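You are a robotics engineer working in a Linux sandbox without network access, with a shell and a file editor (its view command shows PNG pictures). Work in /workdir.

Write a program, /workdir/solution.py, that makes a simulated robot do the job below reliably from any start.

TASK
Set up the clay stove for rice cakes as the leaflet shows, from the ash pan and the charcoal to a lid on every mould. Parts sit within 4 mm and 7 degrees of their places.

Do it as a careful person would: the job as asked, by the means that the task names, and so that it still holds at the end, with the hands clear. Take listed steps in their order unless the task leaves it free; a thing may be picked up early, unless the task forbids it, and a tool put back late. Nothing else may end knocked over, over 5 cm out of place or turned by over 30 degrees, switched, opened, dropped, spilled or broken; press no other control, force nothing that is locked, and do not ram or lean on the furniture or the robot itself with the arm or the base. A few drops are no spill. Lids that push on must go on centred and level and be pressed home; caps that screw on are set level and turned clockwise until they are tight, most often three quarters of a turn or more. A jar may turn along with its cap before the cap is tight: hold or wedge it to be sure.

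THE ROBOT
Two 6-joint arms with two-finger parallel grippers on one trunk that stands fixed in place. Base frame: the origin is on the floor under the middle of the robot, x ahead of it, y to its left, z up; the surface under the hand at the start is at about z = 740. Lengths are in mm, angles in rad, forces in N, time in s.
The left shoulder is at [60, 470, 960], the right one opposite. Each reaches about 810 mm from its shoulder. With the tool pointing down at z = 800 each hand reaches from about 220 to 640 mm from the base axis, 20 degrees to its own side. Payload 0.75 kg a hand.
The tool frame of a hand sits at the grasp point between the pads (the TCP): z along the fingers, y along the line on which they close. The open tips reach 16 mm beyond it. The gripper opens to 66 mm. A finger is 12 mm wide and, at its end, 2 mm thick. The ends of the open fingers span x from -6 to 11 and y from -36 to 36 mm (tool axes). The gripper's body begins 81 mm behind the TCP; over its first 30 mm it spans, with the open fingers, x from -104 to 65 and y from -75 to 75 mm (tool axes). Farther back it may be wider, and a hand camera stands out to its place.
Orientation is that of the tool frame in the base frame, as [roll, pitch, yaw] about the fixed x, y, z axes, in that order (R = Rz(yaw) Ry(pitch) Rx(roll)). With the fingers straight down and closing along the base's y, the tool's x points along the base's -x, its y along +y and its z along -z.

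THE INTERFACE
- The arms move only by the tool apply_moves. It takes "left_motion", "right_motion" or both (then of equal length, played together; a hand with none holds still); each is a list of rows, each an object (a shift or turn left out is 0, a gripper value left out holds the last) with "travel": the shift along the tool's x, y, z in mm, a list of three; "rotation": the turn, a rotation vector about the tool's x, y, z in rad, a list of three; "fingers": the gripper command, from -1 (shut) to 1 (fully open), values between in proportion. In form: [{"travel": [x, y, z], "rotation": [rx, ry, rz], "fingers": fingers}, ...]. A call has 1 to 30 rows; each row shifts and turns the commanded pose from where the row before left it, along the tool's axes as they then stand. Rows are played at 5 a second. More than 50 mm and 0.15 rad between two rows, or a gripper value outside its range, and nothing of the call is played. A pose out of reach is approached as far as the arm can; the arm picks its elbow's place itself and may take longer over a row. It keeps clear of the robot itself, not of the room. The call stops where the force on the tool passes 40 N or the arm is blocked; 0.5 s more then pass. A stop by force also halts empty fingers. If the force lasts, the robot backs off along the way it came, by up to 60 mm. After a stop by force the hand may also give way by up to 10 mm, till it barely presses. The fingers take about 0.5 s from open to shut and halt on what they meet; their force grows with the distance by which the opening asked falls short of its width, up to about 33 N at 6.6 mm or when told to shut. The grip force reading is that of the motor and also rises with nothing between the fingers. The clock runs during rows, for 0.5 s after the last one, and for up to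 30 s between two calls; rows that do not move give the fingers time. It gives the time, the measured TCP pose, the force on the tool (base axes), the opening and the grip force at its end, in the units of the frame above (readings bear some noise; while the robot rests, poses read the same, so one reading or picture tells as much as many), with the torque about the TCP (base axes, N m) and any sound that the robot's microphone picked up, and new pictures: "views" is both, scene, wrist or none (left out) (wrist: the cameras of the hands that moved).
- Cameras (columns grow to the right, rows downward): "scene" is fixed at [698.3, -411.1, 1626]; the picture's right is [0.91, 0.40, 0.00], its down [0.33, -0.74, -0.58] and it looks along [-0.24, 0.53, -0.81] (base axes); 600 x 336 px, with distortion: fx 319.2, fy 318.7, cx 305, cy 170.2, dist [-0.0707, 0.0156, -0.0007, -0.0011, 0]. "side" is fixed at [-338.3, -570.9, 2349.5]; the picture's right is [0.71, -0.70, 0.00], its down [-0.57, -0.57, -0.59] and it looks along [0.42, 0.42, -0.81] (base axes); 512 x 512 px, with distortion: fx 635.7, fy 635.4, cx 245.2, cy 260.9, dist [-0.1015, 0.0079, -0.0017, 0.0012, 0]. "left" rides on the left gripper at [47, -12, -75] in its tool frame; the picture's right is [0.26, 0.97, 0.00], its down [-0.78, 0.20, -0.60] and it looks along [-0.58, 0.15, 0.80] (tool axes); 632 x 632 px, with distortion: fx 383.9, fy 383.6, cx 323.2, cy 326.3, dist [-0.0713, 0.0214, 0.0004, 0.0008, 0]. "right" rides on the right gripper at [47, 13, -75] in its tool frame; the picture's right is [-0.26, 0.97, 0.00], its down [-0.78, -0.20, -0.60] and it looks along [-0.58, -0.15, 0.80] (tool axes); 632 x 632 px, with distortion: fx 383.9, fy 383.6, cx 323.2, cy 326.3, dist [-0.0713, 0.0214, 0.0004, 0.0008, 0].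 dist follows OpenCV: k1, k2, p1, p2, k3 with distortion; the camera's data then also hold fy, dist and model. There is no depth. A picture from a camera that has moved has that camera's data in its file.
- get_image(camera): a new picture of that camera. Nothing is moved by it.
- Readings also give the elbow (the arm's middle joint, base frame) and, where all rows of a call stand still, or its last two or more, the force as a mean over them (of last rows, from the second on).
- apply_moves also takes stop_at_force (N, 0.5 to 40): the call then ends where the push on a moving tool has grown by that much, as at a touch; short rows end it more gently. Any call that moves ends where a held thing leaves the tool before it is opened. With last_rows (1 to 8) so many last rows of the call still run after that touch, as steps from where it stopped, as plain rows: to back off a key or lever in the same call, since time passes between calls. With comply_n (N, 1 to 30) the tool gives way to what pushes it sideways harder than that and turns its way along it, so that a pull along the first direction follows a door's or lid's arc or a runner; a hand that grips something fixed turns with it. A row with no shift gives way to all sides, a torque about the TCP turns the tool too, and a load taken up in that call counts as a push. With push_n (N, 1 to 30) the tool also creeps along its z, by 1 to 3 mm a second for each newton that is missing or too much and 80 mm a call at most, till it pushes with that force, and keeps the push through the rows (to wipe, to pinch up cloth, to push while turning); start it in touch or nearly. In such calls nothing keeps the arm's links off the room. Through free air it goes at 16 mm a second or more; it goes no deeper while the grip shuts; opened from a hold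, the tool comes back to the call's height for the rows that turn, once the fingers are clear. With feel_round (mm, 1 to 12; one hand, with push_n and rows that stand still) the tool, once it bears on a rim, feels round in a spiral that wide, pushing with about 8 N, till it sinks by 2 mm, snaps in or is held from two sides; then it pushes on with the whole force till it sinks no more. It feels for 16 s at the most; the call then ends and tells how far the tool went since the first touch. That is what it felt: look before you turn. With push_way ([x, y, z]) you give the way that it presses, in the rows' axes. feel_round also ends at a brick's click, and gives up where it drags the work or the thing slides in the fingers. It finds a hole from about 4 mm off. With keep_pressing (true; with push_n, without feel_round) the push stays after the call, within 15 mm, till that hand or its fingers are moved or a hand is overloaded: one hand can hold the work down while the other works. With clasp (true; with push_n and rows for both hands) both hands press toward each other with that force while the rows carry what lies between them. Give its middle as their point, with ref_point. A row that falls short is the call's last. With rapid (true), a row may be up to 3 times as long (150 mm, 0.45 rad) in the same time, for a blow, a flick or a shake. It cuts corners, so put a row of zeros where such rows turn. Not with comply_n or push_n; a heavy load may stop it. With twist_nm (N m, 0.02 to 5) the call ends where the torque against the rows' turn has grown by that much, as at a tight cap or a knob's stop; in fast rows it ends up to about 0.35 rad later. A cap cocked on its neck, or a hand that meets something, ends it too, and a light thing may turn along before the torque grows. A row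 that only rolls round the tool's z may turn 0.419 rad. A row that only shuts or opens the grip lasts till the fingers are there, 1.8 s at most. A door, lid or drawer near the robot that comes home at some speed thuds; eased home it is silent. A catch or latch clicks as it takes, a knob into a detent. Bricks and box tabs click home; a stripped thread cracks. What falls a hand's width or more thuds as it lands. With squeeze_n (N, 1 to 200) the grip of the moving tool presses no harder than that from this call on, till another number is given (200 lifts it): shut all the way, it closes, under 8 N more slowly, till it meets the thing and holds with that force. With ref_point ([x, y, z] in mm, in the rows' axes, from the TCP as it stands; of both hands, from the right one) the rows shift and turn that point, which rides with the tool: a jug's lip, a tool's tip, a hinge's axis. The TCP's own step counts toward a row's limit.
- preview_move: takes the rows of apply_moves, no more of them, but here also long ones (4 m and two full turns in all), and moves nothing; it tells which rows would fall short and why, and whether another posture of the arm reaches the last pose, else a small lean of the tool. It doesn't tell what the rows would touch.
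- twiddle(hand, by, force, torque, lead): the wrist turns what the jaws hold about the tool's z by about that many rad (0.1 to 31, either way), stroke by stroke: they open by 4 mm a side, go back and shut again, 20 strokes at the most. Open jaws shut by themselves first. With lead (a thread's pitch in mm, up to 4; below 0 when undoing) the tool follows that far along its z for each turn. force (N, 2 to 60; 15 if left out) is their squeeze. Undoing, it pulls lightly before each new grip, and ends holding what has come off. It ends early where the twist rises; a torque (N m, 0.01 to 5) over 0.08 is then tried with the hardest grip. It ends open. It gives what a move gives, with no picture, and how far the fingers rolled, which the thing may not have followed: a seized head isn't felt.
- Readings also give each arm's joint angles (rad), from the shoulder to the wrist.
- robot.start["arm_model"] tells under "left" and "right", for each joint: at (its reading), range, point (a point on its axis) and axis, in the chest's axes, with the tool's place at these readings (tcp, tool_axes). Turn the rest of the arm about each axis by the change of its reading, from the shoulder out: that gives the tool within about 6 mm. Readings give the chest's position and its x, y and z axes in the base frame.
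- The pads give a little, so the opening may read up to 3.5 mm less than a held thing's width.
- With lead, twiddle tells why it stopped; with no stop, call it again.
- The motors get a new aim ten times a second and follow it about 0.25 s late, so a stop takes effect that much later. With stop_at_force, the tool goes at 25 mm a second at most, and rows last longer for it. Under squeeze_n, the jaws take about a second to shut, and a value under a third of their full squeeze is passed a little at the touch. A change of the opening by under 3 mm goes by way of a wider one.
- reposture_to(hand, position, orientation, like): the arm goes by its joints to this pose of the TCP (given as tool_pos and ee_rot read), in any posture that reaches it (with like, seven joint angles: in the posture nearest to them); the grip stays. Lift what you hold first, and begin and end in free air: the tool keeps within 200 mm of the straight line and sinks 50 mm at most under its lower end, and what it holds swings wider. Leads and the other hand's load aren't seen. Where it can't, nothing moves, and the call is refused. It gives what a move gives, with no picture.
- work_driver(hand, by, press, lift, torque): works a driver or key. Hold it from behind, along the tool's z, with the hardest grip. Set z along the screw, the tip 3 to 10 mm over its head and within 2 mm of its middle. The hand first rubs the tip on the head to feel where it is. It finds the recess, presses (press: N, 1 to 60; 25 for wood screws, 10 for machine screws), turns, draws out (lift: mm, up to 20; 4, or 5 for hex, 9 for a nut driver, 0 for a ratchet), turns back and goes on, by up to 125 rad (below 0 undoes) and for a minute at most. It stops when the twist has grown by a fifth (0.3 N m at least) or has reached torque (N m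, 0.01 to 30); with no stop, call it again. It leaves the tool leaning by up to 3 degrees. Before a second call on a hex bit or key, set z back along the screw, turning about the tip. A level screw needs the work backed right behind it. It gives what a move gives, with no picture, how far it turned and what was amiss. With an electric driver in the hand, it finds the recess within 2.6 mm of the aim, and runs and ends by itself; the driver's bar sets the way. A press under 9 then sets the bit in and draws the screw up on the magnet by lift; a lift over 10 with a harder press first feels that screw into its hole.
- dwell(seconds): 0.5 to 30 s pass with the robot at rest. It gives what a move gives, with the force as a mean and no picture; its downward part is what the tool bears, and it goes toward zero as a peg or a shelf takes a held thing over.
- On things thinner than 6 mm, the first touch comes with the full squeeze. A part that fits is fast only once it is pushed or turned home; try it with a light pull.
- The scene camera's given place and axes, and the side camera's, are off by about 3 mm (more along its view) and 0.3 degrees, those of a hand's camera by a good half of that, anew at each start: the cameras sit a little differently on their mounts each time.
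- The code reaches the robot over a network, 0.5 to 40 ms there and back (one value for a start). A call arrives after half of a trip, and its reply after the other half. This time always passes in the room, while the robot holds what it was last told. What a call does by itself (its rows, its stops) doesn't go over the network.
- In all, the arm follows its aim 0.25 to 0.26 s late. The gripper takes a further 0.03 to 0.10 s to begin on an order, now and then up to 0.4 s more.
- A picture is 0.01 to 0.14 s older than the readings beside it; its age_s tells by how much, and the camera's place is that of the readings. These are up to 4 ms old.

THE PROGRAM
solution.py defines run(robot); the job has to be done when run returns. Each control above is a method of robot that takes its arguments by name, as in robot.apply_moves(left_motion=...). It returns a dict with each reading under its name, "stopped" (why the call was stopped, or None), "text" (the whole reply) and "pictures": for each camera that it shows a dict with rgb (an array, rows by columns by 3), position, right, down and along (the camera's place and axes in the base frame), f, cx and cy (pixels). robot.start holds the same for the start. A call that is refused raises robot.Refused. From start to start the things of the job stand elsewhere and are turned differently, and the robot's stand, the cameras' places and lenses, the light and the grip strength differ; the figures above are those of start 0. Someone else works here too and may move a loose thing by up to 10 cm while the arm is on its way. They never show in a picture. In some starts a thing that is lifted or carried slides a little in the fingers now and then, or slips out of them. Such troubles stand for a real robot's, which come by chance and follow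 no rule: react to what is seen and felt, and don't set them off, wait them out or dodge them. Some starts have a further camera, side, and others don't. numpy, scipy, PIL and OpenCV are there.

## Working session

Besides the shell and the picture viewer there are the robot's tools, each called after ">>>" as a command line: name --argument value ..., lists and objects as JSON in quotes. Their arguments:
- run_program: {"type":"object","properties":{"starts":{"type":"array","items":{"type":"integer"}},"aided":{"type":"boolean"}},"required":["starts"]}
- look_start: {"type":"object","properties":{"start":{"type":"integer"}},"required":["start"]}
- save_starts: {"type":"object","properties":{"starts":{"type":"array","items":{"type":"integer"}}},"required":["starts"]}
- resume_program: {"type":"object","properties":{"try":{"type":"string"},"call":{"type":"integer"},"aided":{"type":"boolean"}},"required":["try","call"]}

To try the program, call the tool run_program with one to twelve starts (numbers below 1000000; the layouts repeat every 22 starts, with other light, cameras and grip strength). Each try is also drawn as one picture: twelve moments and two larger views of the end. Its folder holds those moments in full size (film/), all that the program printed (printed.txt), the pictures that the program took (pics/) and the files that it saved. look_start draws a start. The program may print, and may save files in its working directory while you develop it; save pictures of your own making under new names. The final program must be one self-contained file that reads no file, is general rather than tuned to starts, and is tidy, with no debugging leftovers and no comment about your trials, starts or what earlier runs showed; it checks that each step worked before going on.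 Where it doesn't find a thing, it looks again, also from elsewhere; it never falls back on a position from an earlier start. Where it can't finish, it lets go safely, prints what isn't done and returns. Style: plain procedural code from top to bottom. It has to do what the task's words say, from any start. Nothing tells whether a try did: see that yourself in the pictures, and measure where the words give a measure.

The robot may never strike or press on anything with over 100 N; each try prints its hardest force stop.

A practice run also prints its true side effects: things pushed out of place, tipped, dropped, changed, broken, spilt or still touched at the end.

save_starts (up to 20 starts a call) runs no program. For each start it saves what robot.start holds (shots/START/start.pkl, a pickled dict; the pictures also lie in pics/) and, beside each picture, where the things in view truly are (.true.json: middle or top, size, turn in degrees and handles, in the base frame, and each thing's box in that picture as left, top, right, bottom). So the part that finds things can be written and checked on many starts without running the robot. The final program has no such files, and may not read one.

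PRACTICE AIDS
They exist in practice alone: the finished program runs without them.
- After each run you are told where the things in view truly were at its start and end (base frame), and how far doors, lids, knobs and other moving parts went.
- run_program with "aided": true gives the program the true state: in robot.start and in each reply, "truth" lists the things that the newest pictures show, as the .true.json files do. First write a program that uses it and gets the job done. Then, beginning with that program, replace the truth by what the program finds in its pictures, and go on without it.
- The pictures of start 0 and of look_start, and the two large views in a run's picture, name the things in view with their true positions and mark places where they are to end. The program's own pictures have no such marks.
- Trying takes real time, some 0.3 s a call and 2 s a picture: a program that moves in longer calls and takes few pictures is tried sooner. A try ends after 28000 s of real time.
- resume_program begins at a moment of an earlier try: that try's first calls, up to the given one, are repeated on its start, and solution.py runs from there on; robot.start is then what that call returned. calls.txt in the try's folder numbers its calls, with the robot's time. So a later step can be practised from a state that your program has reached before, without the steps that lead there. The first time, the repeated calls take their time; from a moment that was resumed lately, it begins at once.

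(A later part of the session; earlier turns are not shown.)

View /workdir/runs/032_start149/film.png

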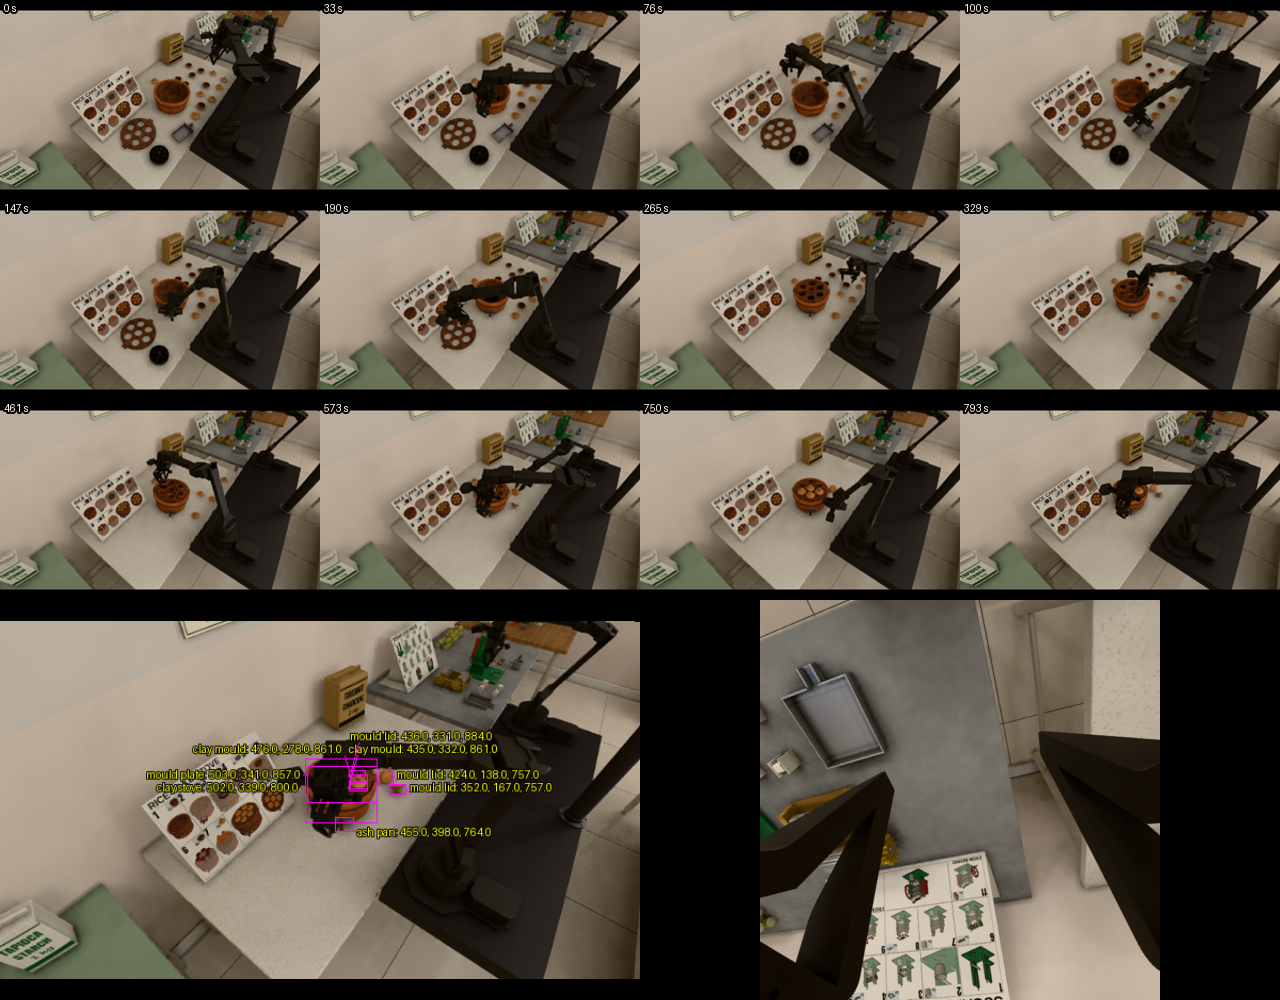

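```bash
cd /workdir && ls && wc -l src/*.py && ls tmp | head -100
```

```text
__pycache__
build.sh
final.sh
pics
runs
shots
solution.py
src
start0
tmp
    48 src/dev.py
    20 src/devlog.py
   348 src/p1_motion.py
   738 src/p2_vision.py
   260 src/p3_plan.py
   595 src/p4_work.py
   269 src/p5_main.py
  2278 total
M.pkl
a.txt
acc.py
b2.py
b3.py
base.py
basketcmp.py
bundle.py
calls.py
chk.py
col2.py
collect.py
colstat.pkl
colstat.py
crop.py
e1.py
e100.py
e101.py
e102.py
e110.py
e111.py
e112.py
e113.py
e2.py
e3.py
e4.py
e5.py
e70.py
e71.py
e80.py
e81.py
e82.py
e90.py
e91.py
ed.py
exp.py
exp_drop.py
exp_mode.py
exp_mode_drops.py
exp_mode_over.py
fake.py
fakeall.out
fakeall.sh
fakelib.py
feas.py
geo.py
groups.py
heldcmp.py
kin.py
lag.py
lag_test.py
lay.py
ld.py
lf.py
lm.py
m.png
m2.png
memmon.sh
mont.py
mv.py
off.py
ov
ov.py
ov_crops.py
over.pkl
panV.pkl
plate_views.pkl
prof
prog.py
prog_r.py
pv.py
res.py
resume.pkl
rl.py
rp.py
slips.py
solution_025.py
solution_031.py
src_015
src_016
src_017
src_018
src_021
src_025
src_030
src_c2
st.py
stuck0.pkl
stuck1.pkl
stuck10.pkl
stuck11.pkl
stuck12.pkl
stuck13.pkl
stuck14.pkl
stuck15.pkl
stuck16.pkl
stuck17.pkl
stuck18.pkl
stuck19.pkl
stuck2.pkl
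```

```bash
cd /workdir && cat src/p1_motion.py
```

```text
"""Sets up the clay stove: ash pan, charcoal basket, mould plate, seven moulds, seven lids.

Lengths are in mm and angles in rad. Poses are 4 x 4 matrices in the base frame.
The hand cameras find the parts and, while they do, calibrate the arms.
"""
from itertools import islice, takewhile
from types import SimpleNamespace as Record

import cv2
import numpy as np
from scipy.spatial.transform import Rotation

DEG = np.pi / 180
TABLE = 740.0
UP = np.array([0.0, 0.0, 1.0])
inv = np.linalg.inv
norm = np.linalg.norm


class Trouble(Exception):
    """A step that could not be done."""


# ---------------------------------------------------------------- poses

def rot_x(a):
    c, s = np.cos(a), np.sin(a)
    return np.array([[1, 0, 0], [0, c, -s], [0, s, c]])


def rot_y(a):
    c, s = np.cos(a), np.sin(a)
    return np.array([[c, 0, s], [0, 1, 0], [-s, 0, c]])


def rot_z(a):
    c, s = np.cos(a), np.sin(a)
    return np.array([[c, -s, 0], [s, c, 0], [0, 0, 1]])


def frame(place, axes=None):
    pose = np.eye(4)
    pose[:3, 3] = place
    if axes is not None:
        pose[:3, :3] = axes
    return pose


def nudge(step):
    """The pose of a shift and a rotation vector."""
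    return frame(step[:3], cv2.Rodrigues(np.array(step[3:], float))[0])


def step_of(pose):
    return np.r_[pose[:3, 3], Rotation.from_matrix(pose[:3, :3]).as_rotvec()]


def adjoint(pose):
    """Turns a small step given in this pose's own axes into one in the axes that hold it."""
    axes = pose[:3, :3]
    return np.block([[axes, np.cross(pose[:3, 3], axes.T).T], [np.zeros((3, 3)), axes]])


def carried(pose, points):
    return np.asarray(points, float) @ pose[:3, :3].T + pose[:3, 3]


def shifted(pose, by):
    return frame(by) @ pose


def spun(pose, point, angle):
    """The pose, turned about the vertical through a point."""
    return frame(point, rot_z(angle)) @ frame(-point) @ pose


def wrap(angle, period=2 * np.pi):
    return (angle + period / 2) % period - period / 2


def way(angle):
    return np.array([np.cos(angle), np.sin(angle), 0.0])


def bearing(vector):
    return np.arctan2(vector[1], vector[0])


def lean_of(pose):
    return np.arccos(np.clip(pose[2, 2], -1, 1))


def upright(pose, turn=0.0):
    return frame(pose[:3, 3], rot_z(bearing(pose[:3, 0]) + turn))


def on_table(pose):
    return frame([*pose[:2, 3], TABLE], upright(pose)[:3, :3])


def hand_axes(heading, tilt):
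    """Fingers down, camera looking toward the heading, finger tips swung that way by the tilt."""
    return rot_z(heading) @ rot_y(-tilt) @ np.diag([-1.0, 1.0, -1.0])


# ---------------------------------------------------------------- arm model

SHOULDERS = {'left': np.array([60.0, 470.0, 960.0]), 'right': np.array([60.0, -470.0, 960.0])}
JOINT_SIGNS = {'left': np.array([-1, 1, 1, -1, 1, -1]), 'right': np.ones(6)}
JOINT_LOW = np.array([-2.9, -1.7, 0.42, -2.4, 0.16, -2.88])
JOINT_HIGH = np.array([2.9, 1.218, 3.0, 2.4, 2.15, 2.88])
UPPER_ARM, CRANK, FOREARM, HAND = np.hypot(60, 300), np.arctan2(60, 300), 300.0, 199.7
TOOL_AXES = np.array([[0.0, 0, 1], [0, 1, 0], [-1, 0, 0]])
WRIST_REACH = 602.0

# Spread of an arm's unknown errors: joint zeros, joint scales, sag per N m, sag per N m of
# the load, shoulder place and lean, link lengths, tool place and lean, and a local rest.
ERROR_SPREAD = np.r_[np.array([1, 1, 1.2, 2.5, 2.5, 2.5]) * DEG, np.full(6, 0.004),
                     np.array([0.1, 0.15, 0.6, 0.6]) * DEG, np.array([0.15, 0.2, 0.8, 0.8]) * DEG,
                     [10, 10, 10, 0.3 * DEG, 0.3 * DEG], [3, 3], [2, 2, 2, 0.3 * DEG, 0.3 * DEG],
                     np.full(3, 0.6), np.full(3, 0.12 * DEG)]
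ERRORS = len(ERROR_SPREAD)


def links(q, longer=(0.0, 0.0)):
    """Joint axes, elbow, wrist and tool pose, from the shoulder."""
    waist = rot_z(q[0])
    upper = waist @ rot_y(q[1] + CRANK)
    elbow = upper[:, 2] * (UPPER_ARM + longer[0])
    fore = waist @ rot_y(q[1] + q[2] - np.pi / 2)
    wrist = elbow + fore[:, 0] * (FOREARM + longer[1])
    hand = fore @ rot_x(q[3]) @ rot_y(q[4])
    axes = np.array([UP, waist[:, 1], waist[:, 1], fore[:, 0], hand[:, 1], hand[:, 0]])
    return axes, elbow, wrist, frame(wrist + hand[:, 0] * HAND, hand @ rot_x(q[5]) @ TOOL_AXES)


def ideal_pose(arm, q):
    return shifted(links(q)[3], arm.shoulder)


def ideal_joints(arm, pose):
    wrist = pose[:3, 3] - pose[:3, 2] * HAND - arm.shoulder
    span = np.clip(norm(wrist), 50, UPPER_ARM + FOREARM - 0.1)
    waist = bearing(wrist)
    rise = np.arccos((UPPER_ARM ** 2 + span ** 2 - FOREARM ** 2) / (2 * UPPER_ARM * span))
    shoulder = np.arctan2(np.hypot(wrist[0], wrist[1]), wrist[2]) - rise - CRANK
    elbow = np.arccos((span ** 2 - UPPER_ARM ** 2 - FOREARM ** 2) / (2 * UPPER_ARM * FOREARM)) + CRANK
    m = (rot_z(waist) @ rot_y(shoulder + elbow - np.pi / 2)).T @ pose[:3, :3] @ TOOL_AXES.T
    return np.array([waist, shoulder, elbow, np.arctan2(m[1, 0], -m[2, 0]),
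                     np.arccos(np.clip(m[0, 0], -1, 1)), np.arctan2(m[0, 1], m[0, 2])])


def torques(arm, q):
    """Joint torques (N m) from the arm's own weight and from its load."""
    axes, elbow, wrist, tool = links(q)
    pivots = np.array([np.zeros(3), np.zeros(3), elbow, wrist, wrist, wrist])

    def of(mass, place, joints):
        lever = (place - pivots) / 1000
        return 9.81 * mass * (axes[:, 1] * lever[:, 0] - axes[:, 0] * lever[:, 1]) * (np.arange(6) < joints)

    own = of(0.8, 0.7 * elbow, 2) + of(0.7, 0.45 * elbow + 0.55 * wrist, 3) + of(0.75, carried(tool, [-8, 0, -110]), 6)
    load = of(arm.held.mass, carried(tool, arm.grasp[:3, 3]), 6) if arm.held else np.zeros(6)
    return own, load


def true_pose(arm, q, errors=None, weight=None):
    """Where the tool truly is at these joint readings, by the calibration so far."""
    e = arm.errors if errors is None else errors
    own, load = weight or torques(arm, q)
    bent = q + e[:6] + e[6:12] * (q - [0, 0.3, 1.7, 0, 1.2, 0])
    bent[1:5] += e[12:16] * (own - [0, 6, 2.7, 0, 0, 0])[1:5] + e[16:20] * load[1:5]
    base = nudge(np.r_[arm.shoulder + e[20:23], e[23:25], 0])
    return base @ links(bent, e[25:27])[3] @ nudge(np.r_[e[27:32], 0] + e[32:])


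def joints_for(arm, pose, rounds=3):
    """Joint readings that put the tool truly at this pose."""
    aim = pose
    for _ in range(rounds):
        q = ideal_joints(arm, aim)
        aim = ideal_pose(arm, q) @ inv(true_pose(arm, q)) @ pose
    return ideal_joints(arm, aim)


def joint_room(q):
    return min((q - JOINT_LOW).min(), (JOINT_HIGH - q).min())


def within_reach(arm, pose):
    """The pose, drawn toward the shoulder as far as the arm's length demands."""
    wrist = pose[:3, 3] - pose[:3, 2] * HAND - arm.shoulder
    beyond = norm(wrist[:2]) - np.sqrt(max((WRIST_REACH - 8) ** 2 - wrist[2] ** 2, 1e4))
    return shifted(pose, -max(beyond, 0) * way(bearing(wrist)))


def tool(arm):
    return true_pose(arm, arm.q)


# ---------------------------------------------------------------- moving

# A joint comes to rest short of its command by: a constant, friction, sag, friction that
# grows with the weight, and sag from the load. These are first guesses; the arm learns its own.
LAG_GUESS = DEG * np.array([[0, 0.2, 0, 0, 0], [0, 0.2, -0.1, 0.16, -0.9], [0, 0.25, 0, 0.08, -0.9],
                            [0, 0.25, 0, 0, -1.5], [0, 0.4, 0, 0, -1.5], [0, 0.3, 0, 0, 0]])
LAG_SPREAD = DEG * np.array([0.4, 0.15, 0.08, 0.04, 0.5])
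STICKING = 0.12 * DEG


def new_arm(name):
    return Record(name=name, shoulder=SHOULDERS[name], errors=np.zeros(ERRORS), held=None, grasp=None,
                  lag=LAG_GUESS.copy(), lag_doubt=np.tile(np.diag(LAG_SPREAD ** 2), (6, 1, 1)),
                  going=np.zeros(6), adrift=True, white=np.full(3, 170.0), mount=None, mount_known=False,
                  looked_from=np.eye(4), view=None, parked=False, failed_at=[], daring=0.0, leaflet=np.array([700.0, 400.0]))


def note(job, reply):
    job.reply = reply
    for arm in job.arms:
        arm.q = np.delete(reply[arm.name + '_joint angles'], 2) * JOINT_SIGNS[arm.name]
        arm.opening = reply[arm.name + '_opening']


def read_pose(job, arm):
    turn = Rotation.from_euler('xyz', job.reply[arm.name + '_ee_rot'])
    return frame(job.reply[arm.name + '_tool_pos'], turn.as_matrix())


def lag_terms(arm, q, going):
    own, load = torques(arm, q)
    return np.c_[np.ones(6), going, own, going * np.abs(own), load]


def learn_lag(arm, driven):
    terms = lag_terms(arm, arm.q, arm.going)
    for j in np.flatnonzero(driven):
        doubt = arm.lag_doubt[j] + np.diag([0.06 * DEG, 0.04 * DEG, 0, 0, 0]) ** 2
        gain = doubt @ terms[j] / (terms[j] @ doubt @ terms[j] + (0.1 * DEG) ** 2)
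        arm.lag[j] += gain * np.clip(arm.command[j] - arm.q[j] - terms[j] @ arm.lag[j], -DEG, DEG)
        arm.lag_doubt[j] = doubt - np.outer(gain, terms[j] @ doubt)


def resting_command(arm):
    """The command under which the arm stays where it is and presses on nothing."""
    q = np.clip(arm.q, JOINT_LOW, JOINT_HIGH)
    return q + (lag_terms(arm, q, np.zeros(6)) * arm.lag).sum(1)


def anchor(job, arm):
    """Makes the arm's command known again by sending it to where it is. For free air only."""
    command = resting_command(arm)
    pose = ideal_pose(arm, command)
    try:
        note(job, job.robot.reposture_to(hand=arm.name, position=pose[:3, 3].tolist(),
                                         orientation=Rotation.from_matrix(pose[:3, :3]).as_euler('xyz').tolist(),
                                         like=np.insert(command * JOINT_SIGNS[arm.name], 2, 0).tolist()))
    except job.robot.Refused:
        return
    arm.command, arm.adrift = command, False


def send(job, arm, rows, views='none'):
    """Plays rows. Returns False where an arm was stopped or fell short, which changes its command."""
    note(job, job.robot.apply_moves(**{arm.name + '_motion': rows}, views=views))
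    halted = job.reply['stopped'] or 'out of reach' in job.reply['text']
    for each in job.arms:
        if halted and (each is arm or each.name in str(job.reply['stopped'])):
            each.command, each.adrift = ideal_joints(each, read_pose(job, each)), True
    return not halted


def play(job, arm, commands, opening=None, picture=False):
    """Plays joint commands as rows. Tells whether all of them were played."""
    poses, rows = [ideal_pose(arm, q) for q in [arm.command] + commands], []
    for start, end in zip(poses, poses[1:]):
        whole = step_of(inv(start) @ end)
        count = int(max(norm(whole[:3]) / 47, norm(whole[3:]) / 0.142)) + 1
        travel, turn = whole[:3] / count, whole[3:] / count
        rows += [{'travel': Rotation.from_rotvec(-i * turn).apply(travel).tolist(), 'rotation': turn.tolist()} for i in range(count)]
    arm.command = commands[-1]
    rows += [{}] * picture
    if opening is not None:
        rows[0]['fingers'] = opening / 33 - 1
    return all(send(job, arm, rows[i:i + 30], 'wrist' if picture and i + 30 >= len(rows) else 'none') for i in range(0, len(rows), 30))


def follow(job, arm, poses, touching=False, **options):
    """Leads the tool through true poses, commanding each joint beyond its friction."""
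    expected, command, commands = arm.q.copy(), arm.command.copy(), []
    driven = np.zeros(6, bool)
    for pose in poses:
        q = joints_for(arm, pose)
        moves = np.abs(q - expected) > STICKING
        arm.going = np.where(moves, np.sign(q - expected), arm.going)
        expected = np.where(moves, q, expected)
        command = np.where(moves, q + (lag_terms(arm, q, arm.going) * arm.lag).sum(1), command)
        commands.append(command)
        driven |= moves
    arm.parked = False
    done = play(job, arm, commands, **options)
    if done and not touching and not arm.adrift:
        learn_lag(arm, driven)
    return done


def eased(count):
    """Shares of a way that start and end gently."""
    pace = np.minimum(1, 0.45 * np.minimum(np.arange(count) + 1, count - np.arange(count)))
    return np.cumsum(pace) / pace.sum()


def line(start, end, pace=20.0):
    turn = step_of(inv(start) @ end)[3:]
    shift = end[:3, 3] - start[:3, 3]
    count = int(max(norm(shift) / pace, norm(turn) / 0.09) + 0.6) + 1
    return [shifted(start @ nudge(np.r_[0, 0, 0, turn * t]), shift * t) for t in eased(count)]


def swing(arm, start, end, pace=42.0):
    """A way round the shoulder on which height, tilt and wrist roll change evenly."""
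    def numbers(pose):
        wrist = pose[:3, 3] - pose[:3, 2] * HAND - arm.shoulder
        own = rot_z(-bearing(wrist)) @ pose[:3, :3]
        lean = np.cross(-UP, own[:, 2])
        lean *= np.arccos(np.clip(-own[2, 2], -1, 1)) / max(norm(lean), 1e-9)
        upright = nudge(np.r_[0, 0, 0, -lean])[:3, :3] @ own
        return np.r_[bearing(wrist), norm(wrist[:2]), pose[2, 3], lean[:2], bearing(-upright[:, 0])]

    def pose_at(n):
        axes = rot_z(n[0]) @ nudge([0, 0, 0, n[3], n[4], 0])[:3, :3] @ hand_axes(n[5], 0)
        place = arm.shoulder + n[1] * way(n[0]) + axes[:, 2] * HAND
        return frame([place[0], place[1], n[2]], axes)

    a, b = numbers(start), numbers(end)
    gap = b - a
    length = norm([gap[0] * max(a[1], b[1]), gap[1], gap[2]]) + HAND * norm(gap[3:5])
    count = int(max(length / pace, norm([gap[0] + gap[5], gap[3], gap[4]]) / 0.13) + 1.5) + 1
    return [pose_at(a + gap * t) for t in eased(count)]


def miss(arm, pose):
    return tool(arm)[:3, 3] - pose[:3, 3]


def grip(job, arm, opening):
    """Sets the fingers to an opening and gives them time."""
    send(job, arm, [{'fingers': opening / 33 - 1}])
```

```bash
cd /workdir && cat src/p5_main.py
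```

```text
# ---------------------------------------------------------------- the job

def list_seats():
    """The places to fill, in the leaflet's order. Each lies on the stove or on the part in another."""
    def seat(kind, under, pose, entry, play=0.0):
        return Record(kind=kind, under=under, pose=pose, entry=entry, play=play, part=None, searches=0)

    plate = seat('plate', None, frame(LEVEL['plate'] * UP), 15)
    moulds = [seat('mould', plate, frame(hole + (LEVEL['mould'] - LEVEL['plate']) * UP), 16, 0.8) for hole in HOLES]
    lids = [seat('lid', mould, frame((LEVEL['lid'] - LEVEL['mould']) * UP), 10, 1.5) for mould in moulds]
    return [seat('pan', None, PAN_HOME, 0), seat('basket', None, frame(LEVEL['basket'] * UP), 13), plate] + moulds + lids


def seat_pose(job, seat):
    return upright(place(seat.under.part if seat.under else stove_of(job))) @ seat.pose


def astray(job, point):
    """How far a point is, sideways, from where the nearest mould stands when all is centred."""
    return min(((point - hole) * [1, 1, 0] for hole in carried(upright(stove_of(job).pose), HOLES)), key=norm)


def aim_at(job, seat):
    """The seat's pose, moved within its play so as to make up for the parts below."""
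    pose = seat_pose(job, seat)
    off = astray(job, pose[:3, 3])
    return shifted(pose, -off * min(0.6, seat.play / (norm(off) + 1e-9)))


def misfit(job, thing, seat):
    """How far the part is from its seat, as a share of the 4 mm and 7 degrees allowed.

    The plate is judged at its holes, as their places depend on its turn. The doorway guides the pan,
    so its depth counts most.
    """
    off = inv(seat_pose(job, seat)) @ place(thing)
    turn = 0 if is_round(thing.kind) else wrap(bearing(off[:3, 0]), np.pi)
    shift = norm(off[:3, 3] * ([0.4, 0.8, 0.4] if thing.kind == 'pan' else [1, 1, 0.7])) + 67 * abs(turn) * (thing.kind == 'plate')
    if seat.under:
        shift = max(shift, norm(astray(job, spot(thing))))
    log('  sits', thing.kind, np.round(off[:3, 3], 1), 'astray %.1f' % norm(astray(job, spot(thing))), 'lean', round(lean_of(off) / DEG, 1), 'turn', round(turn / DEG, 1), job, next((a for a in job.arms if a.view and a.view.time == thing.seen), None), thing)
    return max(shift / 4, max(abs(turn), lean_of(off)) / (7 * DEG))


def claim(job, seat, allowed):
    """Gives the seat to a part that was seen to sit in it, if there is one."""
    for thing in parts(job, seat.kind):
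        if thing.base and thing.seen and not thing.seated and not thing.misses and misfit(job, thing, seat) < allowed:
            seat.part, thing.seated = thing, True
            return True
    return False


def plan_relay(job, thing, target, tilts, drop):
    """A plan that brings a part to a spot from which an arm can take it on to the target, or None."""
    ways, options = fetches(job, thing), []
    if not ways:
        return None
    shoulders = easiest(ways)[1].arm.shoulder, nearer_arm(job, target).shoulder
    spots = free_spots(job, thing.kind, lambda point: sum(norm(point - shoulder) ** 4 for shoulder in shoulders), thing)
    for pose in [on_table(target @ pan_drawn(135))] * (thing.kind == 'pan') + spots:
        first, moved = len(options) < 4 and plan_move(job, ways, pose), imagined(thing.kind, pose)
        then = supposing(job, thing, moved)
        onward = first and plan_move(then, ways_to_take(then, moved, tilts, False), target, drop)
        options += [(first[0] + 2 * onward[0], first[1])] if onward else []
    return easiest(options)


def plan_unblocking(job, thing):
    """A plan that moves the nearest small part that can be moved away from this one, or None."""
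    others = [other for other in parts(job, 'mould') + parts(job, 'lid') if other is not thing and not other.base]
    for other in sorted(others, key=lambda other: norm(spot(other) - spot(thing))):
        best = norm(spot(other) - spot(thing)) < 200 and plan_clearing(job, other, lambda pose: norm(pose[:3, 3] - spot(thing)) > 220)
        if best:
            return best
    return None


def nearer_arm(job, pose):
    return min(job.arms, key=lambda arm: norm(arm.shoulder - pose[:3, 3]))


def choose(job, loose, target, tilts, drop):
    """A plan that brings one of the loose parts toward the target, and whether it leads right there.

    If none does, a part is first moved on the table. Only where that fails too are the margins round the hand cut.
    """
    loose = sorted(loose, key=lambda thing: norm(spot(thing) - nearer_arm(job, target).shoulder) - 1000 * bool(thing.base))
    planners = (lambda thing: plan_move(job, ways_to_take(job, thing, tilts, False), target, drop),
                lambda thing: plan_relay(job, thing, target, tilts, drop), lambda thing: plan_unblocking(job, thing))
    for daring in (0, 4, 9):
        for arm in job.arms:
            arm.daring = daring
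        for planner in planners:
            best = next(filter(None, map(planner, loose)), None)
            if best:
                return best[1], planner is planners[0]
    raise Trouble(f'no arm can bring the {loose[0].kind} to its place')


def tipping_pose(target, heading):
    return pinch(target[:3, 3] + 30 * UP, heading, 65 * DEG)


def best_tipping(job, arm, kind, hold, target, leaving):
    """The easiest heading at which the arm can hold a part over the target with the hand tilted far forward."""
    rings, poses = rings_besides(job, leaving), [(tipping_pose(target, heading), heading) for heading in ROUND]
    return easiest((effort(arm, [pose, backed_off(pose, 60)], OPEN, rings), heading) for pose, heading in poses)


def turn_up(job, thing):
    """Takes an overturned part with the hand tilted back, tilts the hand forward and lets the part tip onto its base."""
    spots = free_spots(job, 'basket', lambda point: norm(point - spot(thing)), thing)
    ends = [(best_tipping(job, nearer_arm(job, pose), None, None, pose, thing), pose) for pose in spots]
    best = easiest((end[0] + 0.04 * norm(pose[:3, 3] - spot(thing)), pose) for end, pose in ends if end)
    if not best:
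        raise Trouble(f'there is no room to turn the {thing.kind} up')
    plan, direct = choose(job, [thing], best[1], [-40 * DEG], best_tipping)
    if not direct:
        return shift_part(job, plan)
    arm, end = plan.arm, tipping_pose(plan.target, plan.turn)
    take(job, plan)
    go(job, arm, shifted(end, 30 * UP))
    check_hold(arm)
    move(job, arm, line(tool(arm), end, 10), touching=True)
    log('  tip', np.round(miss(arm, end), 1))
    note_fall(job, arm)
    grip(job, arm, OPEN)
    step_back(job, arm, 60)


def try_to_fill(job, seat, allowed):
    take_stock(job)
    if claim(job, seat, allowed):
        return
    if all(thing.seated for thing in akin(job, seat.kind)):
        survey(job, [seat.kind])
    if all(thing.seated for thing in akin(job, seat.kind)):
        seat.searches += 1
        raise Trouble(f'no loose {seat.kind} was found')
    if all(thing.seated for thing in parts(job, seat.kind)):
        return turn_up(job, next(thing for thing in akin(job, seat.kind) if not thing.seated))
    if seat.kind == 'pan' and not any(thing.base for thing in job.things):
        make_way_for_pan(job)
    tilts, drop = (TILTS[3:7], pan_way) if seat.kind == 'pan' else (TILTS[:6], best_drop)
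    plan, direct = choose(job, [thing for thing in parts(job, seat.kind) if not thing.seated], seat_pose(job, seat), tilts, drop)
    if not direct:
        return shift_part(job, plan)
    if seat.kind == 'pan' and not plan.thing.base:
        check_doorway(job, plan)
    take(job, plan)
    thing = (slide_in if seat.kind == 'pan' else set_in)(job, plan, seat)
    thing.misses = int(not thing.seen)
    take_stock(job)
    claim(job, seat, allowed)


def attempt(job, step, *details):
    """Does a step, after clearing up what the one before left undone. Tells whether it went through."""
    try:
        if job.troubled:
            recover(job)
        job.troubled = False
        step(job, *details)
    except (Trouble, job.robot.Refused) as trouble:
        print(trouble)
        job.troubled = True
    return not job.troubled


def fill(job, seat):
    """Works at a seat until a part is seen to sit in it, asking less of it at each try."""
    job.kind = seat.kind
    for allowed in np.linspace(0.42 if seat.kind == 'plate' else 0.7, 0.9, 10):
        if not seat.part and seat.searches < 2:
            attempt(job, try_to_fill, seat, allowed)
    note_covers(job)
    return bool(seat.part)


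def note_covers(job):
    """Marks the seated parts that others hide."""
    for seat in job.seats:
        above = [other for other in job.seats if other.under is seat or (seat.kind, other.kind) == ('basket', 'plate')]
        if seat.part:
            seat.part.covered = bool(above) and all(other.part for other in above)


def inspect(job, kind):
    """Looks afresh at the seated parts of a kind, and frees the seats of those that do not sit well."""
    seats = [seat for seat in job.seats if seat.kind == kind and seat.part and not seat.part.covered]
    for seat in seats:
        seat.part.seen = None
        loosen(job, seat.part, 2, 1.5 * DEG)
    for distance in (230, 280, 200):
        unseen = [seat.part for seat in seats if not seat.part.seen]
        if unseen and kind == 'pan':
            look_for(job, unseen[0], distance)
        elif unseen:
            look_at(job, np.mean([spot(thing) for thing in unseen], 0), distance)
    for seat in seats:
        if not seat.part.seen or misfit(job, seat.part, seat) > 0.9:
            print(f'a {kind} does not sit well')
            seat.part.seated, seat.part.misses, seat.part = False, int(not seat.part.seen), None
    note_covers(job)


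def find_parts(job):
    survey(job, COUNT)
    if not parts(job, 'stove'):
        raise Trouble('the stove was not found')
    job.stove_home = spot(stove_of(job)).copy()
    for arm in job.arms:
        arm.leaflet = job.stove_home[:2] + [150, 15]
    for thing in [thing for thing in job.things if leaflet_gap(job.arms[0], spot(thing)[None]) < 0]:
        forget(job, thing)
    survey(job, COUNT)
    job.field = cv2.convexHull(np.float32([spot(thing) + RADIUS[thing.kind] * way(a) for thing in job.things for a in ROUND])[:, :2].copy())
    find_doorway(job)
    job.stove_goal = stove_goal(job)


def set_up(job):
    """Fills the seats kind by kind and inspects them, and at last inspects the pan once more."""
    for kind in ('pan', 'basket', 'plate', 'mould', 'lid', 'pan'):
        seats = [seat for seat in job.seats if seat.kind == kind]
        for _ in range(3):
            if not all(seat.part or fill(job, seat) for seat in seats):
                return
            if kind not in ('basket', 'plate'):
                attempt(job, inspect, kind)
            if all(seat.part for seat in seats):
                break
        else:
            return


def withdraw(job):
    for arm in job.arms:
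        go(job, arm, PARKED[arm.name])
        arm.parked = True


def run(robot):
    job = Record(robot=robot, arms=[new_arm('left'), new_arm('right')], things=[], seats=list_seats(), kind=None,
                 troubled=False, last_turn=0.0, pulls=0, refusals=0, doubt=np.diag(np.tile(ERROR_SPREAD, 2) ** 2))
    note(job, robot.start)
    for arm in job.arms:
        arm.command = ideal_joints(arm, read_pose(job, arm))
        take_view(job, arm)
    if any(attempt(job, find_parts) for _ in range(3)):
        set_up(job)
    finish(job)


def finish(job):
    """Takes the hands clear and tells what is not done. A part that cannot be set down is let go low over what is below."""
    if not any(attempt(job, withdraw) for _ in range(3)):
        for arm in job.arms:
            if arm.held:
                rows = [{'travel': (read_pose(job, arm)[:3, :3].T @ [0, 0, -10]).tolist()}] * 30
                note(job, job.robot.apply_moves(**{arm.name + '_motion': rows}, stop_at_force=12))
                arm.command, arm.held = ideal_joints(arm, read_pose(job, arm)), None
            grip(job, arm, OPEN)
            lift_clear(job, arm)
    undone = [seat.kind for seat in job.seats if not seat.part]
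    print('Not done: ' + ', '.join(f'{undone.count(kind)} {kind}' for kind in COUNT if kind in undone) if undone else 'The stove is set up.')
```

```bash
cd /workdir && cat src/p3_plan.py
```

```text
# ---------------------------------------------------------------- planning

OPEN = 66.0
TABLE_BACK = 680.0
EASY_TORQUE = 10.0  # N m that a shoulder raises with strength to spare
TILTS = np.array([0, 8, 16, 22, 28, 32, 36, 40, 43, 46, 49, 52, 55]) * DEG
ROUND = np.arange(24) * 15 * DEG
SIGHT = np.array([-0.27, 0.0, 0.963])

# For each kind: how far the fingers open round it, from how far off it is looked at, the turns
# at which it fits its seat, and its holds. A hold is the point between the pads and the hand's
# heading, both in the part's axes, and the part's width there. Holds after the first one of a pan,
# mould or lid only serve to fetch it from an awkward place.
HANDLING = {
    'pan': Record(opening=36.0, distance=130, turns=[0],
                  holds=[((0, -57, 12.5), np.pi / 2, 12.2)] + [((side * 33.5, 10, 14), turn * np.pi / 2, 2.5)
                                                              for side in (-1, 1) for turn in (-1, 1)]),
    'basket': Record(opening=50.0, distance=100, turns=None, holds=[((0, 0, 47), 0, 18.0)]),
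    'plate': Record(opening=35.0, distance=150, turns=[0, np.pi],
                    holds=[(hole / 2 + 6.5 * UP, bearing(hole) + side * np.pi / 2, 20.5) for hole in HOLES[1:] for side in (-1, 1)]),
    'mould': Record(opening=OPEN, distance=70, turns=None, holds=[((0, 0, 20), 0, 56.0), ((-3, 0, 20), 0, 56.0)]),
    'lid': Record(opening=44.0, distance=70, turns=None, holds=[((0, 0, 26), 0, 17.8), ((-3, 0, 30), 0, 17.8)]),
    'overturned mould': Record(opening=OPEN, distance=70, turns=None, holds=[((0, 0, 9), 0, 56.0)]),
    'overturned lid': Record(opening=OPEN, distance=70, turns=[0], holds=[((-1.5, 0, 20), heading, 58.0) for heading in (0, np.pi)]),
}


def finger_points(opening):
    return np.vstack([finger_corners(opening, side)[:9] for side in (-1, 1)])


# The gripper's rail, its camera, the housing opposite the camera, and the wrist.
HAND_BODY = np.vstack([block((-26, 26), (-75, -50, -25, 0, 25, 50, 75), (-81, -100)),
                       block((43, 62), (-22, 0, 22), (-73, -90)), block((-65, -90, -104), (-25, 0, 25), (-85, -140)),
                       block((-32, 32), (-32, 32), (-130, -165, -200))])
OPEN_HAND = np.vstack([HAND_BODY, finger_points(OPEN), block((-22, 22), (-62, 62), (-50,))])


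def is_round(kind):
    return HANDLING[kind].turns is None


def rings_besides(job, *left_out):
    return solids_of([thing for thing in job.things if all(thing is not other for other in left_out)])


def rings_round(job, thing, on_stove):
    """What the fingers must keep clear of at a part. On the stove they may come close to the plate."""
    return rings_besides(job, thing, *parts(job, 'plate') * bool(on_stove))


def supposing(job, changed, *instead):
    """The job as it would be with a part left out, and others in its stead."""
    return Record(arms=job.arms, things=[thing for thing in job.things if thing is not changed] + list(instead))


def imagined(kind, pose):
    return Record(kind=kind, pose=pose, base=None)


def gaps(points, rings):
    """How far each point is from the parts."""
    radial = norm(points[:, None, :2] - rings[:, :2], axis=2)
    across = np.maximum(radial - rings[:, 3], rings[:, 2] - radial)
    upright = np.maximum(points[:, 2:] - rings[:, 5], rings[:, 4] - points[:, 2:])
    return np.maximum(across, upright).min(1, initial=500)


def stand_gap(points):
    """How far the points are from the robot's deck and the feet of its arms."""
    x, y, z = points[:, 0], np.abs(points[:, 1]), points[:, 2]
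    return min(np.max([x - 180, y - 630, z - 845], 0).min(), np.maximum(np.hypot(x - 60, y - 470) - 115, z - 960).min())


def room(arm, pose, q, opening, rings):
    """The least room that fingers, hand and forearm have to spare at this pose and these joints."""
    _, elbow, wrist, as_read = links(q)
    body = np.vstack([carried(pose, HAND_BODY), np.linspace(wrist, elbow, 8)[:6] + arm.shoulder - 38 * UP])
    hand = np.vstack([carried(pose, OPEN_HAND), carried(as_read, OPEN_HAND) + arm.shoulder])
    return min(gaps(carried(pose, finger_points(opening)), rings).min() - 1, gaps(body, rings).min() - 4,
               body[:, 2].min() - TABLE - 4, leaflet_gap(arm, body), stand_gap(hand))


def backed_off(pose, distance):
    return shifted(pose, distance * (0.25 * UP - 0.75 * pose[:3, 2]))


def failures(arm, pose, within):
    """How often the arm has had trouble near this pose."""
    return sum(norm(pose[:3, 3] - bad[:3, 3]) < within and np.trace(pose[:3, :3].T @ bad[:3, :3]) > 2.85 for bad in arm.failed_at)


def effort(arm, poses, opening, rings, mass=0.0):
    """How awkward these poses are for the arm with a load of that mass. Infinite where one cannot be taken."""
    total = 0
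    for pose in poses:
        if norm(pose[:3, 3] - pose[:3, 2] * HAND - arm.shoulder) > WRIST_REACH + 25:
            return np.inf
        q = joints_for(arm, pose, 1)
        spare = joint_room(q)
        gap = room(arm, pose, q, opening, rings) + arm.daring if spare > 0 else -1
        if gap < 0:
            return np.inf
        overhang = max(carried(pose, HAND_BODY)[:, 0].max() - TABLE_BACK, 0)
        strain = torques(arm, q)[0][1] + 9.81 * mass * norm(pose[:2, 3] - arm.shoulder[:2]) / 1000
        total = max(total, 6 * abs(q[5]) + 6 * abs(q[3]) + 150 * max(0.25 - spare, 0) + 3 * max(11 - gap, 0)
                    + 0.4 * overhang + 15 * failures(arm, pose, 150) + 40 * max(strain - EASY_TORQUE, 0))
    return total


def easiest(options):
    """The (effort, ...) option of least effort, or None."""
    return min((option for option in options if option[0] < np.inf), key=lambda option: option[0], default=None)


def pinch(point, heading, tilt):
    return frame(point, hand_axes(heading, tilt)) @ frame(-PAD)


def pick_pose(thing, hold, heading):
    """The tool's pose for a hold. A round part is taken at any heading."""
    if is_round(thing.kind):
        point = carried(hold, PAD) * UP
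        return frame(carried(place(thing), point) - point, rot_z(heading)) @ hold
    return (place(thing) if lean_of(place(thing)) > 3 * DEG else upright(place(thing))) @ hold


def headings_for(arm, point, hold, zero):
    """Headings to try at a round part. A hand that is much tilted has to point away from its shoulder."""
    if hold[2, 2] < -np.cos(30 * DEG):
        return ROUND + zero
    return bearing(point - arm.shoulder) + np.arange(-56, 57, 7) * DEG


def best_pick(job, arm, thing, hold):
    """The easiest heading at which the arm can take a part by this hold, but for those that have failed twice."""
    rings = rings_round(job, thing, thing.base)
    headings = headings_for(arm, spot(thing), hold, bearing(place(thing.base or thing)[:3, 0])) if is_round(thing.kind) else [0]
    poses = [(pick_pose(thing, hold, heading), heading) for heading in headings]
    return easiest((effort(arm, [pose, backed_off(pose, 50)], HANDLING[thing.kind].opening, rings, MASS[thing.kind]), heading)
                   for pose, heading in poses if failures(arm, pose, 30) < 2 + arm.daring / 4)


def best_drop(job, arm, kind, hold, target, leaving=None):
    """The easiest turn at which the arm can set a part down at the target."""
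    how = HANDLING[kind]
    rings = rings_round(job, leaving, target[2, 3] > TABLE + 100)
    zero = bearing(target[:3, 0])
    turns = headings_for(arm, target[:3, 3], hold, zero) - zero if is_round(kind) else how.turns
    poses = [(target @ frame(0, rot_z(turn)) @ hold, turn) for turn in turns]
    return easiest((effort(arm, [pose, shifted(pose, 35 * UP)], how.opening, rings, MASS[kind]), turn) for pose, turn in poses)


def ways_to_take(job, thing, tilts, fetching):
    """The ways in which an arm can take the part, by growing tilt, each with its effort."""
    holds = HANDLING[thing.kind].holds
    proper = len(holds) if thing.kind == 'plate' else 1
    for tilt in tilts:
        for arm in job.arms:
            for i, (point, heading, width) in enumerate(holds if fetching else holds[:proper]):
                hold = pinch(point, heading, tilt)
                pick = best_pick(job, arm, thing, hold)
                if pick:
                    yield tilt / DEG + pick[0] + 12 * (i >= proper), Record(arm=arm, thing=thing, hold=hold, width=width, heading=pick[1], tilt=tilt)


def plan_move(job, ways, target, drop=best_drop):
    """The easiest of these ways to take a part that also lets it be set down at the target, or None."""
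    options = []
    for cost, plan in ways:
        if options and plan.tilt / DEG + 15 > easiest(options)[0]:
            break
        end = drop(job, plan.arm, plan.thing.kind, plan.hold, target, plan.thing)
        if end:
            options.append((cost + end[0], Record(**vars(plan), turn=end[1], target=target)))
    return easiest(options)


def fetches(job, thing):
    """The easiest ways to take a part only to set it down elsewhere on the table."""
    return sorted(sorted(ways_to_take(job, thing, TILTS, True), key=lambda way: way[0])[:10], key=lambda way: way[1].tilt)


def free_spots(job, kind, remoteness, leaving=None, suits=lambda pose: True):
    """Poses with room for a part on the stretch of table that the parts first stood on, nearest first."""
    rings, body, poses = rings_besides(job, leaving), np.vstack(HULLS[kind]), []
    grid = block(np.arange(job.stove_home[0] + 145 - max(RADIUS[kind], 80), 205 + RADIUS[kind], -20), np.arange(-600, 950, 20), [TABLE])
    for point in sorted(grid[gaps(grid + 5 * UP, rings) > RADIUS[kind] + (25 if is_round(kind) else -10)], key=remoteness):
        if cv2.pointPolygonTest(job.field, tuple(point[:2]), True) > 45 - RADIUS[kind] and all(norm(point - pose[:3, 3]) > 50 for pose in poses):
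            turned = [frame(point, rot_z(turn)) for turn in ([0] if is_round(kind) else ROUND[:12 if kind == 'plate' else 24:3])]
            poses += [pose for pose in turned if gaps(carried(pose, body), rings).min() > 7 and suits(pose)]
    return poses


def plan_clearing(job, thing, out_of_the_way):
    """A plan that moves a part to a near spot that is out of the way, or None."""
    spots = free_spots(job, thing.kind, lambda point: norm(point - spot(thing)), thing, out_of_the_way)
    ways = fetches(job, thing)
    return easiest(filter(None, (plan_move(job, ways, pose) for pose in spots[:8])))


def aloft(arm, pose, height):
    """The pose raised to a height and drawn in from the back of the table."""
    out = pose[:3, 3] - arm.shoulder
    reach = 570 + HAND * max(pose[:2, 2] @ out[:2] / norm(out[:2]) - 0.3, 0)
    lifted = shifted(pose, max(height - pose[2, 3], 0) * UP - max(norm(out[:2]) - reach, 0) * way(bearing(out)))
    return within_reach(arm, lifted)


def route(job, arm, goal):
    """The lowest way to the goal that keeps the hand and what it holds clear of everything.

    A held part goes just over the small parts as far as it can, so that it has less far to fall.
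    """
    start, rings, low = tool(arm), rings_besides(job), []
    load = carried(arm.grasp, np.vstack(HULLS[arm.held.kind])) if arm.held else PAD[None]

    def spare(pose):
        q, points = joints_for(arm, pose, 1), carried(pose, load)
        return min(room(arm, pose, q, OPEN, rings), gaps(points, rings).min(), stand_gap(points),
                   leaflet_gap(arm, points), 22 + 400 * joint_room(q))

    height = TABLE + 48 + start[2, 3] - carried(start, load)[:, 2].min()
    if arm.held and start[2, 3] < height < goal[2, 3]:
        first, last = aloft(arm, start, height), aloft(arm, shifted(goal, (height - goal[2, 3]) * UP), height)
        rise = line(start, first, 35)
        clear = list(takewhile(lambda pose: spare(pose) > 10 and spare(shifted(pose, 60 * UP)) > 22, rise + swing(arm, first, last, 12)))
        if len(clear) > len(rise) + 4:
            low, start = rise + swing(arm, first, clear[-1]), clear[-1]
    wanted, ways = min(22, spare(start) - 2, spare(goal) - 2), []
    for height in TABLE + (np.arange(70, 271, 12.5) if arm.held else np.array([70, 100, 140, 180, 220, 270])):
        first, last = aloft(arm, start, height), aloft(arm, goal, height)
        across = swing(arm, first, last)
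        poses = line(start, first, 35) + across + line(last, goal, 30)
        least = min(min(map(spare, poses)) - wanted, min(map(spare, across[1:-2]), default=22) - 22)
        ways.append((-least, poses))
        if least >= 0:
            break
    return low + easiest(ways)[1]


def view_pose(arm, target, distance, heading, tilt):
    """The tool's pose at which the camera has the target at that distance, clear of the fingers."""
    axes = hand_axes(heading, tilt)
    side = 1 if arm.name == 'right' else -1
    offset = np.array([47, 12.5 * side, -76]) + distance * (SIGHT - [0, 0.07 * side, 0])
    return within_reach(arm, frame(np.array(target) - axes @ offset, axes))


def best_view(job, arm, target, distance, headings=ROUND, tilts=(-15, 0, 15, 30)):
    """The easiest pose from which the arm sees the target and stays well clear of the parts, or None."""
    rings, options = rings_besides(job) + [0, 0, -25, 25, 0, 25], []
    for heading in headings:
        for tilt in tilts:
            pose = view_pose(arm, target, distance, heading, tilt * DEG)
            askew = np.cross(carried(inv(pose @ arm.mount), target), inv(arm.mount)[:3, :3] @ SIGHT)
            options.append((effort(arm, [pose], OPEN, rings) + 0.3 * abs(tilt) + 0.4 * norm(askew), pose))
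    return easiest(options)
```

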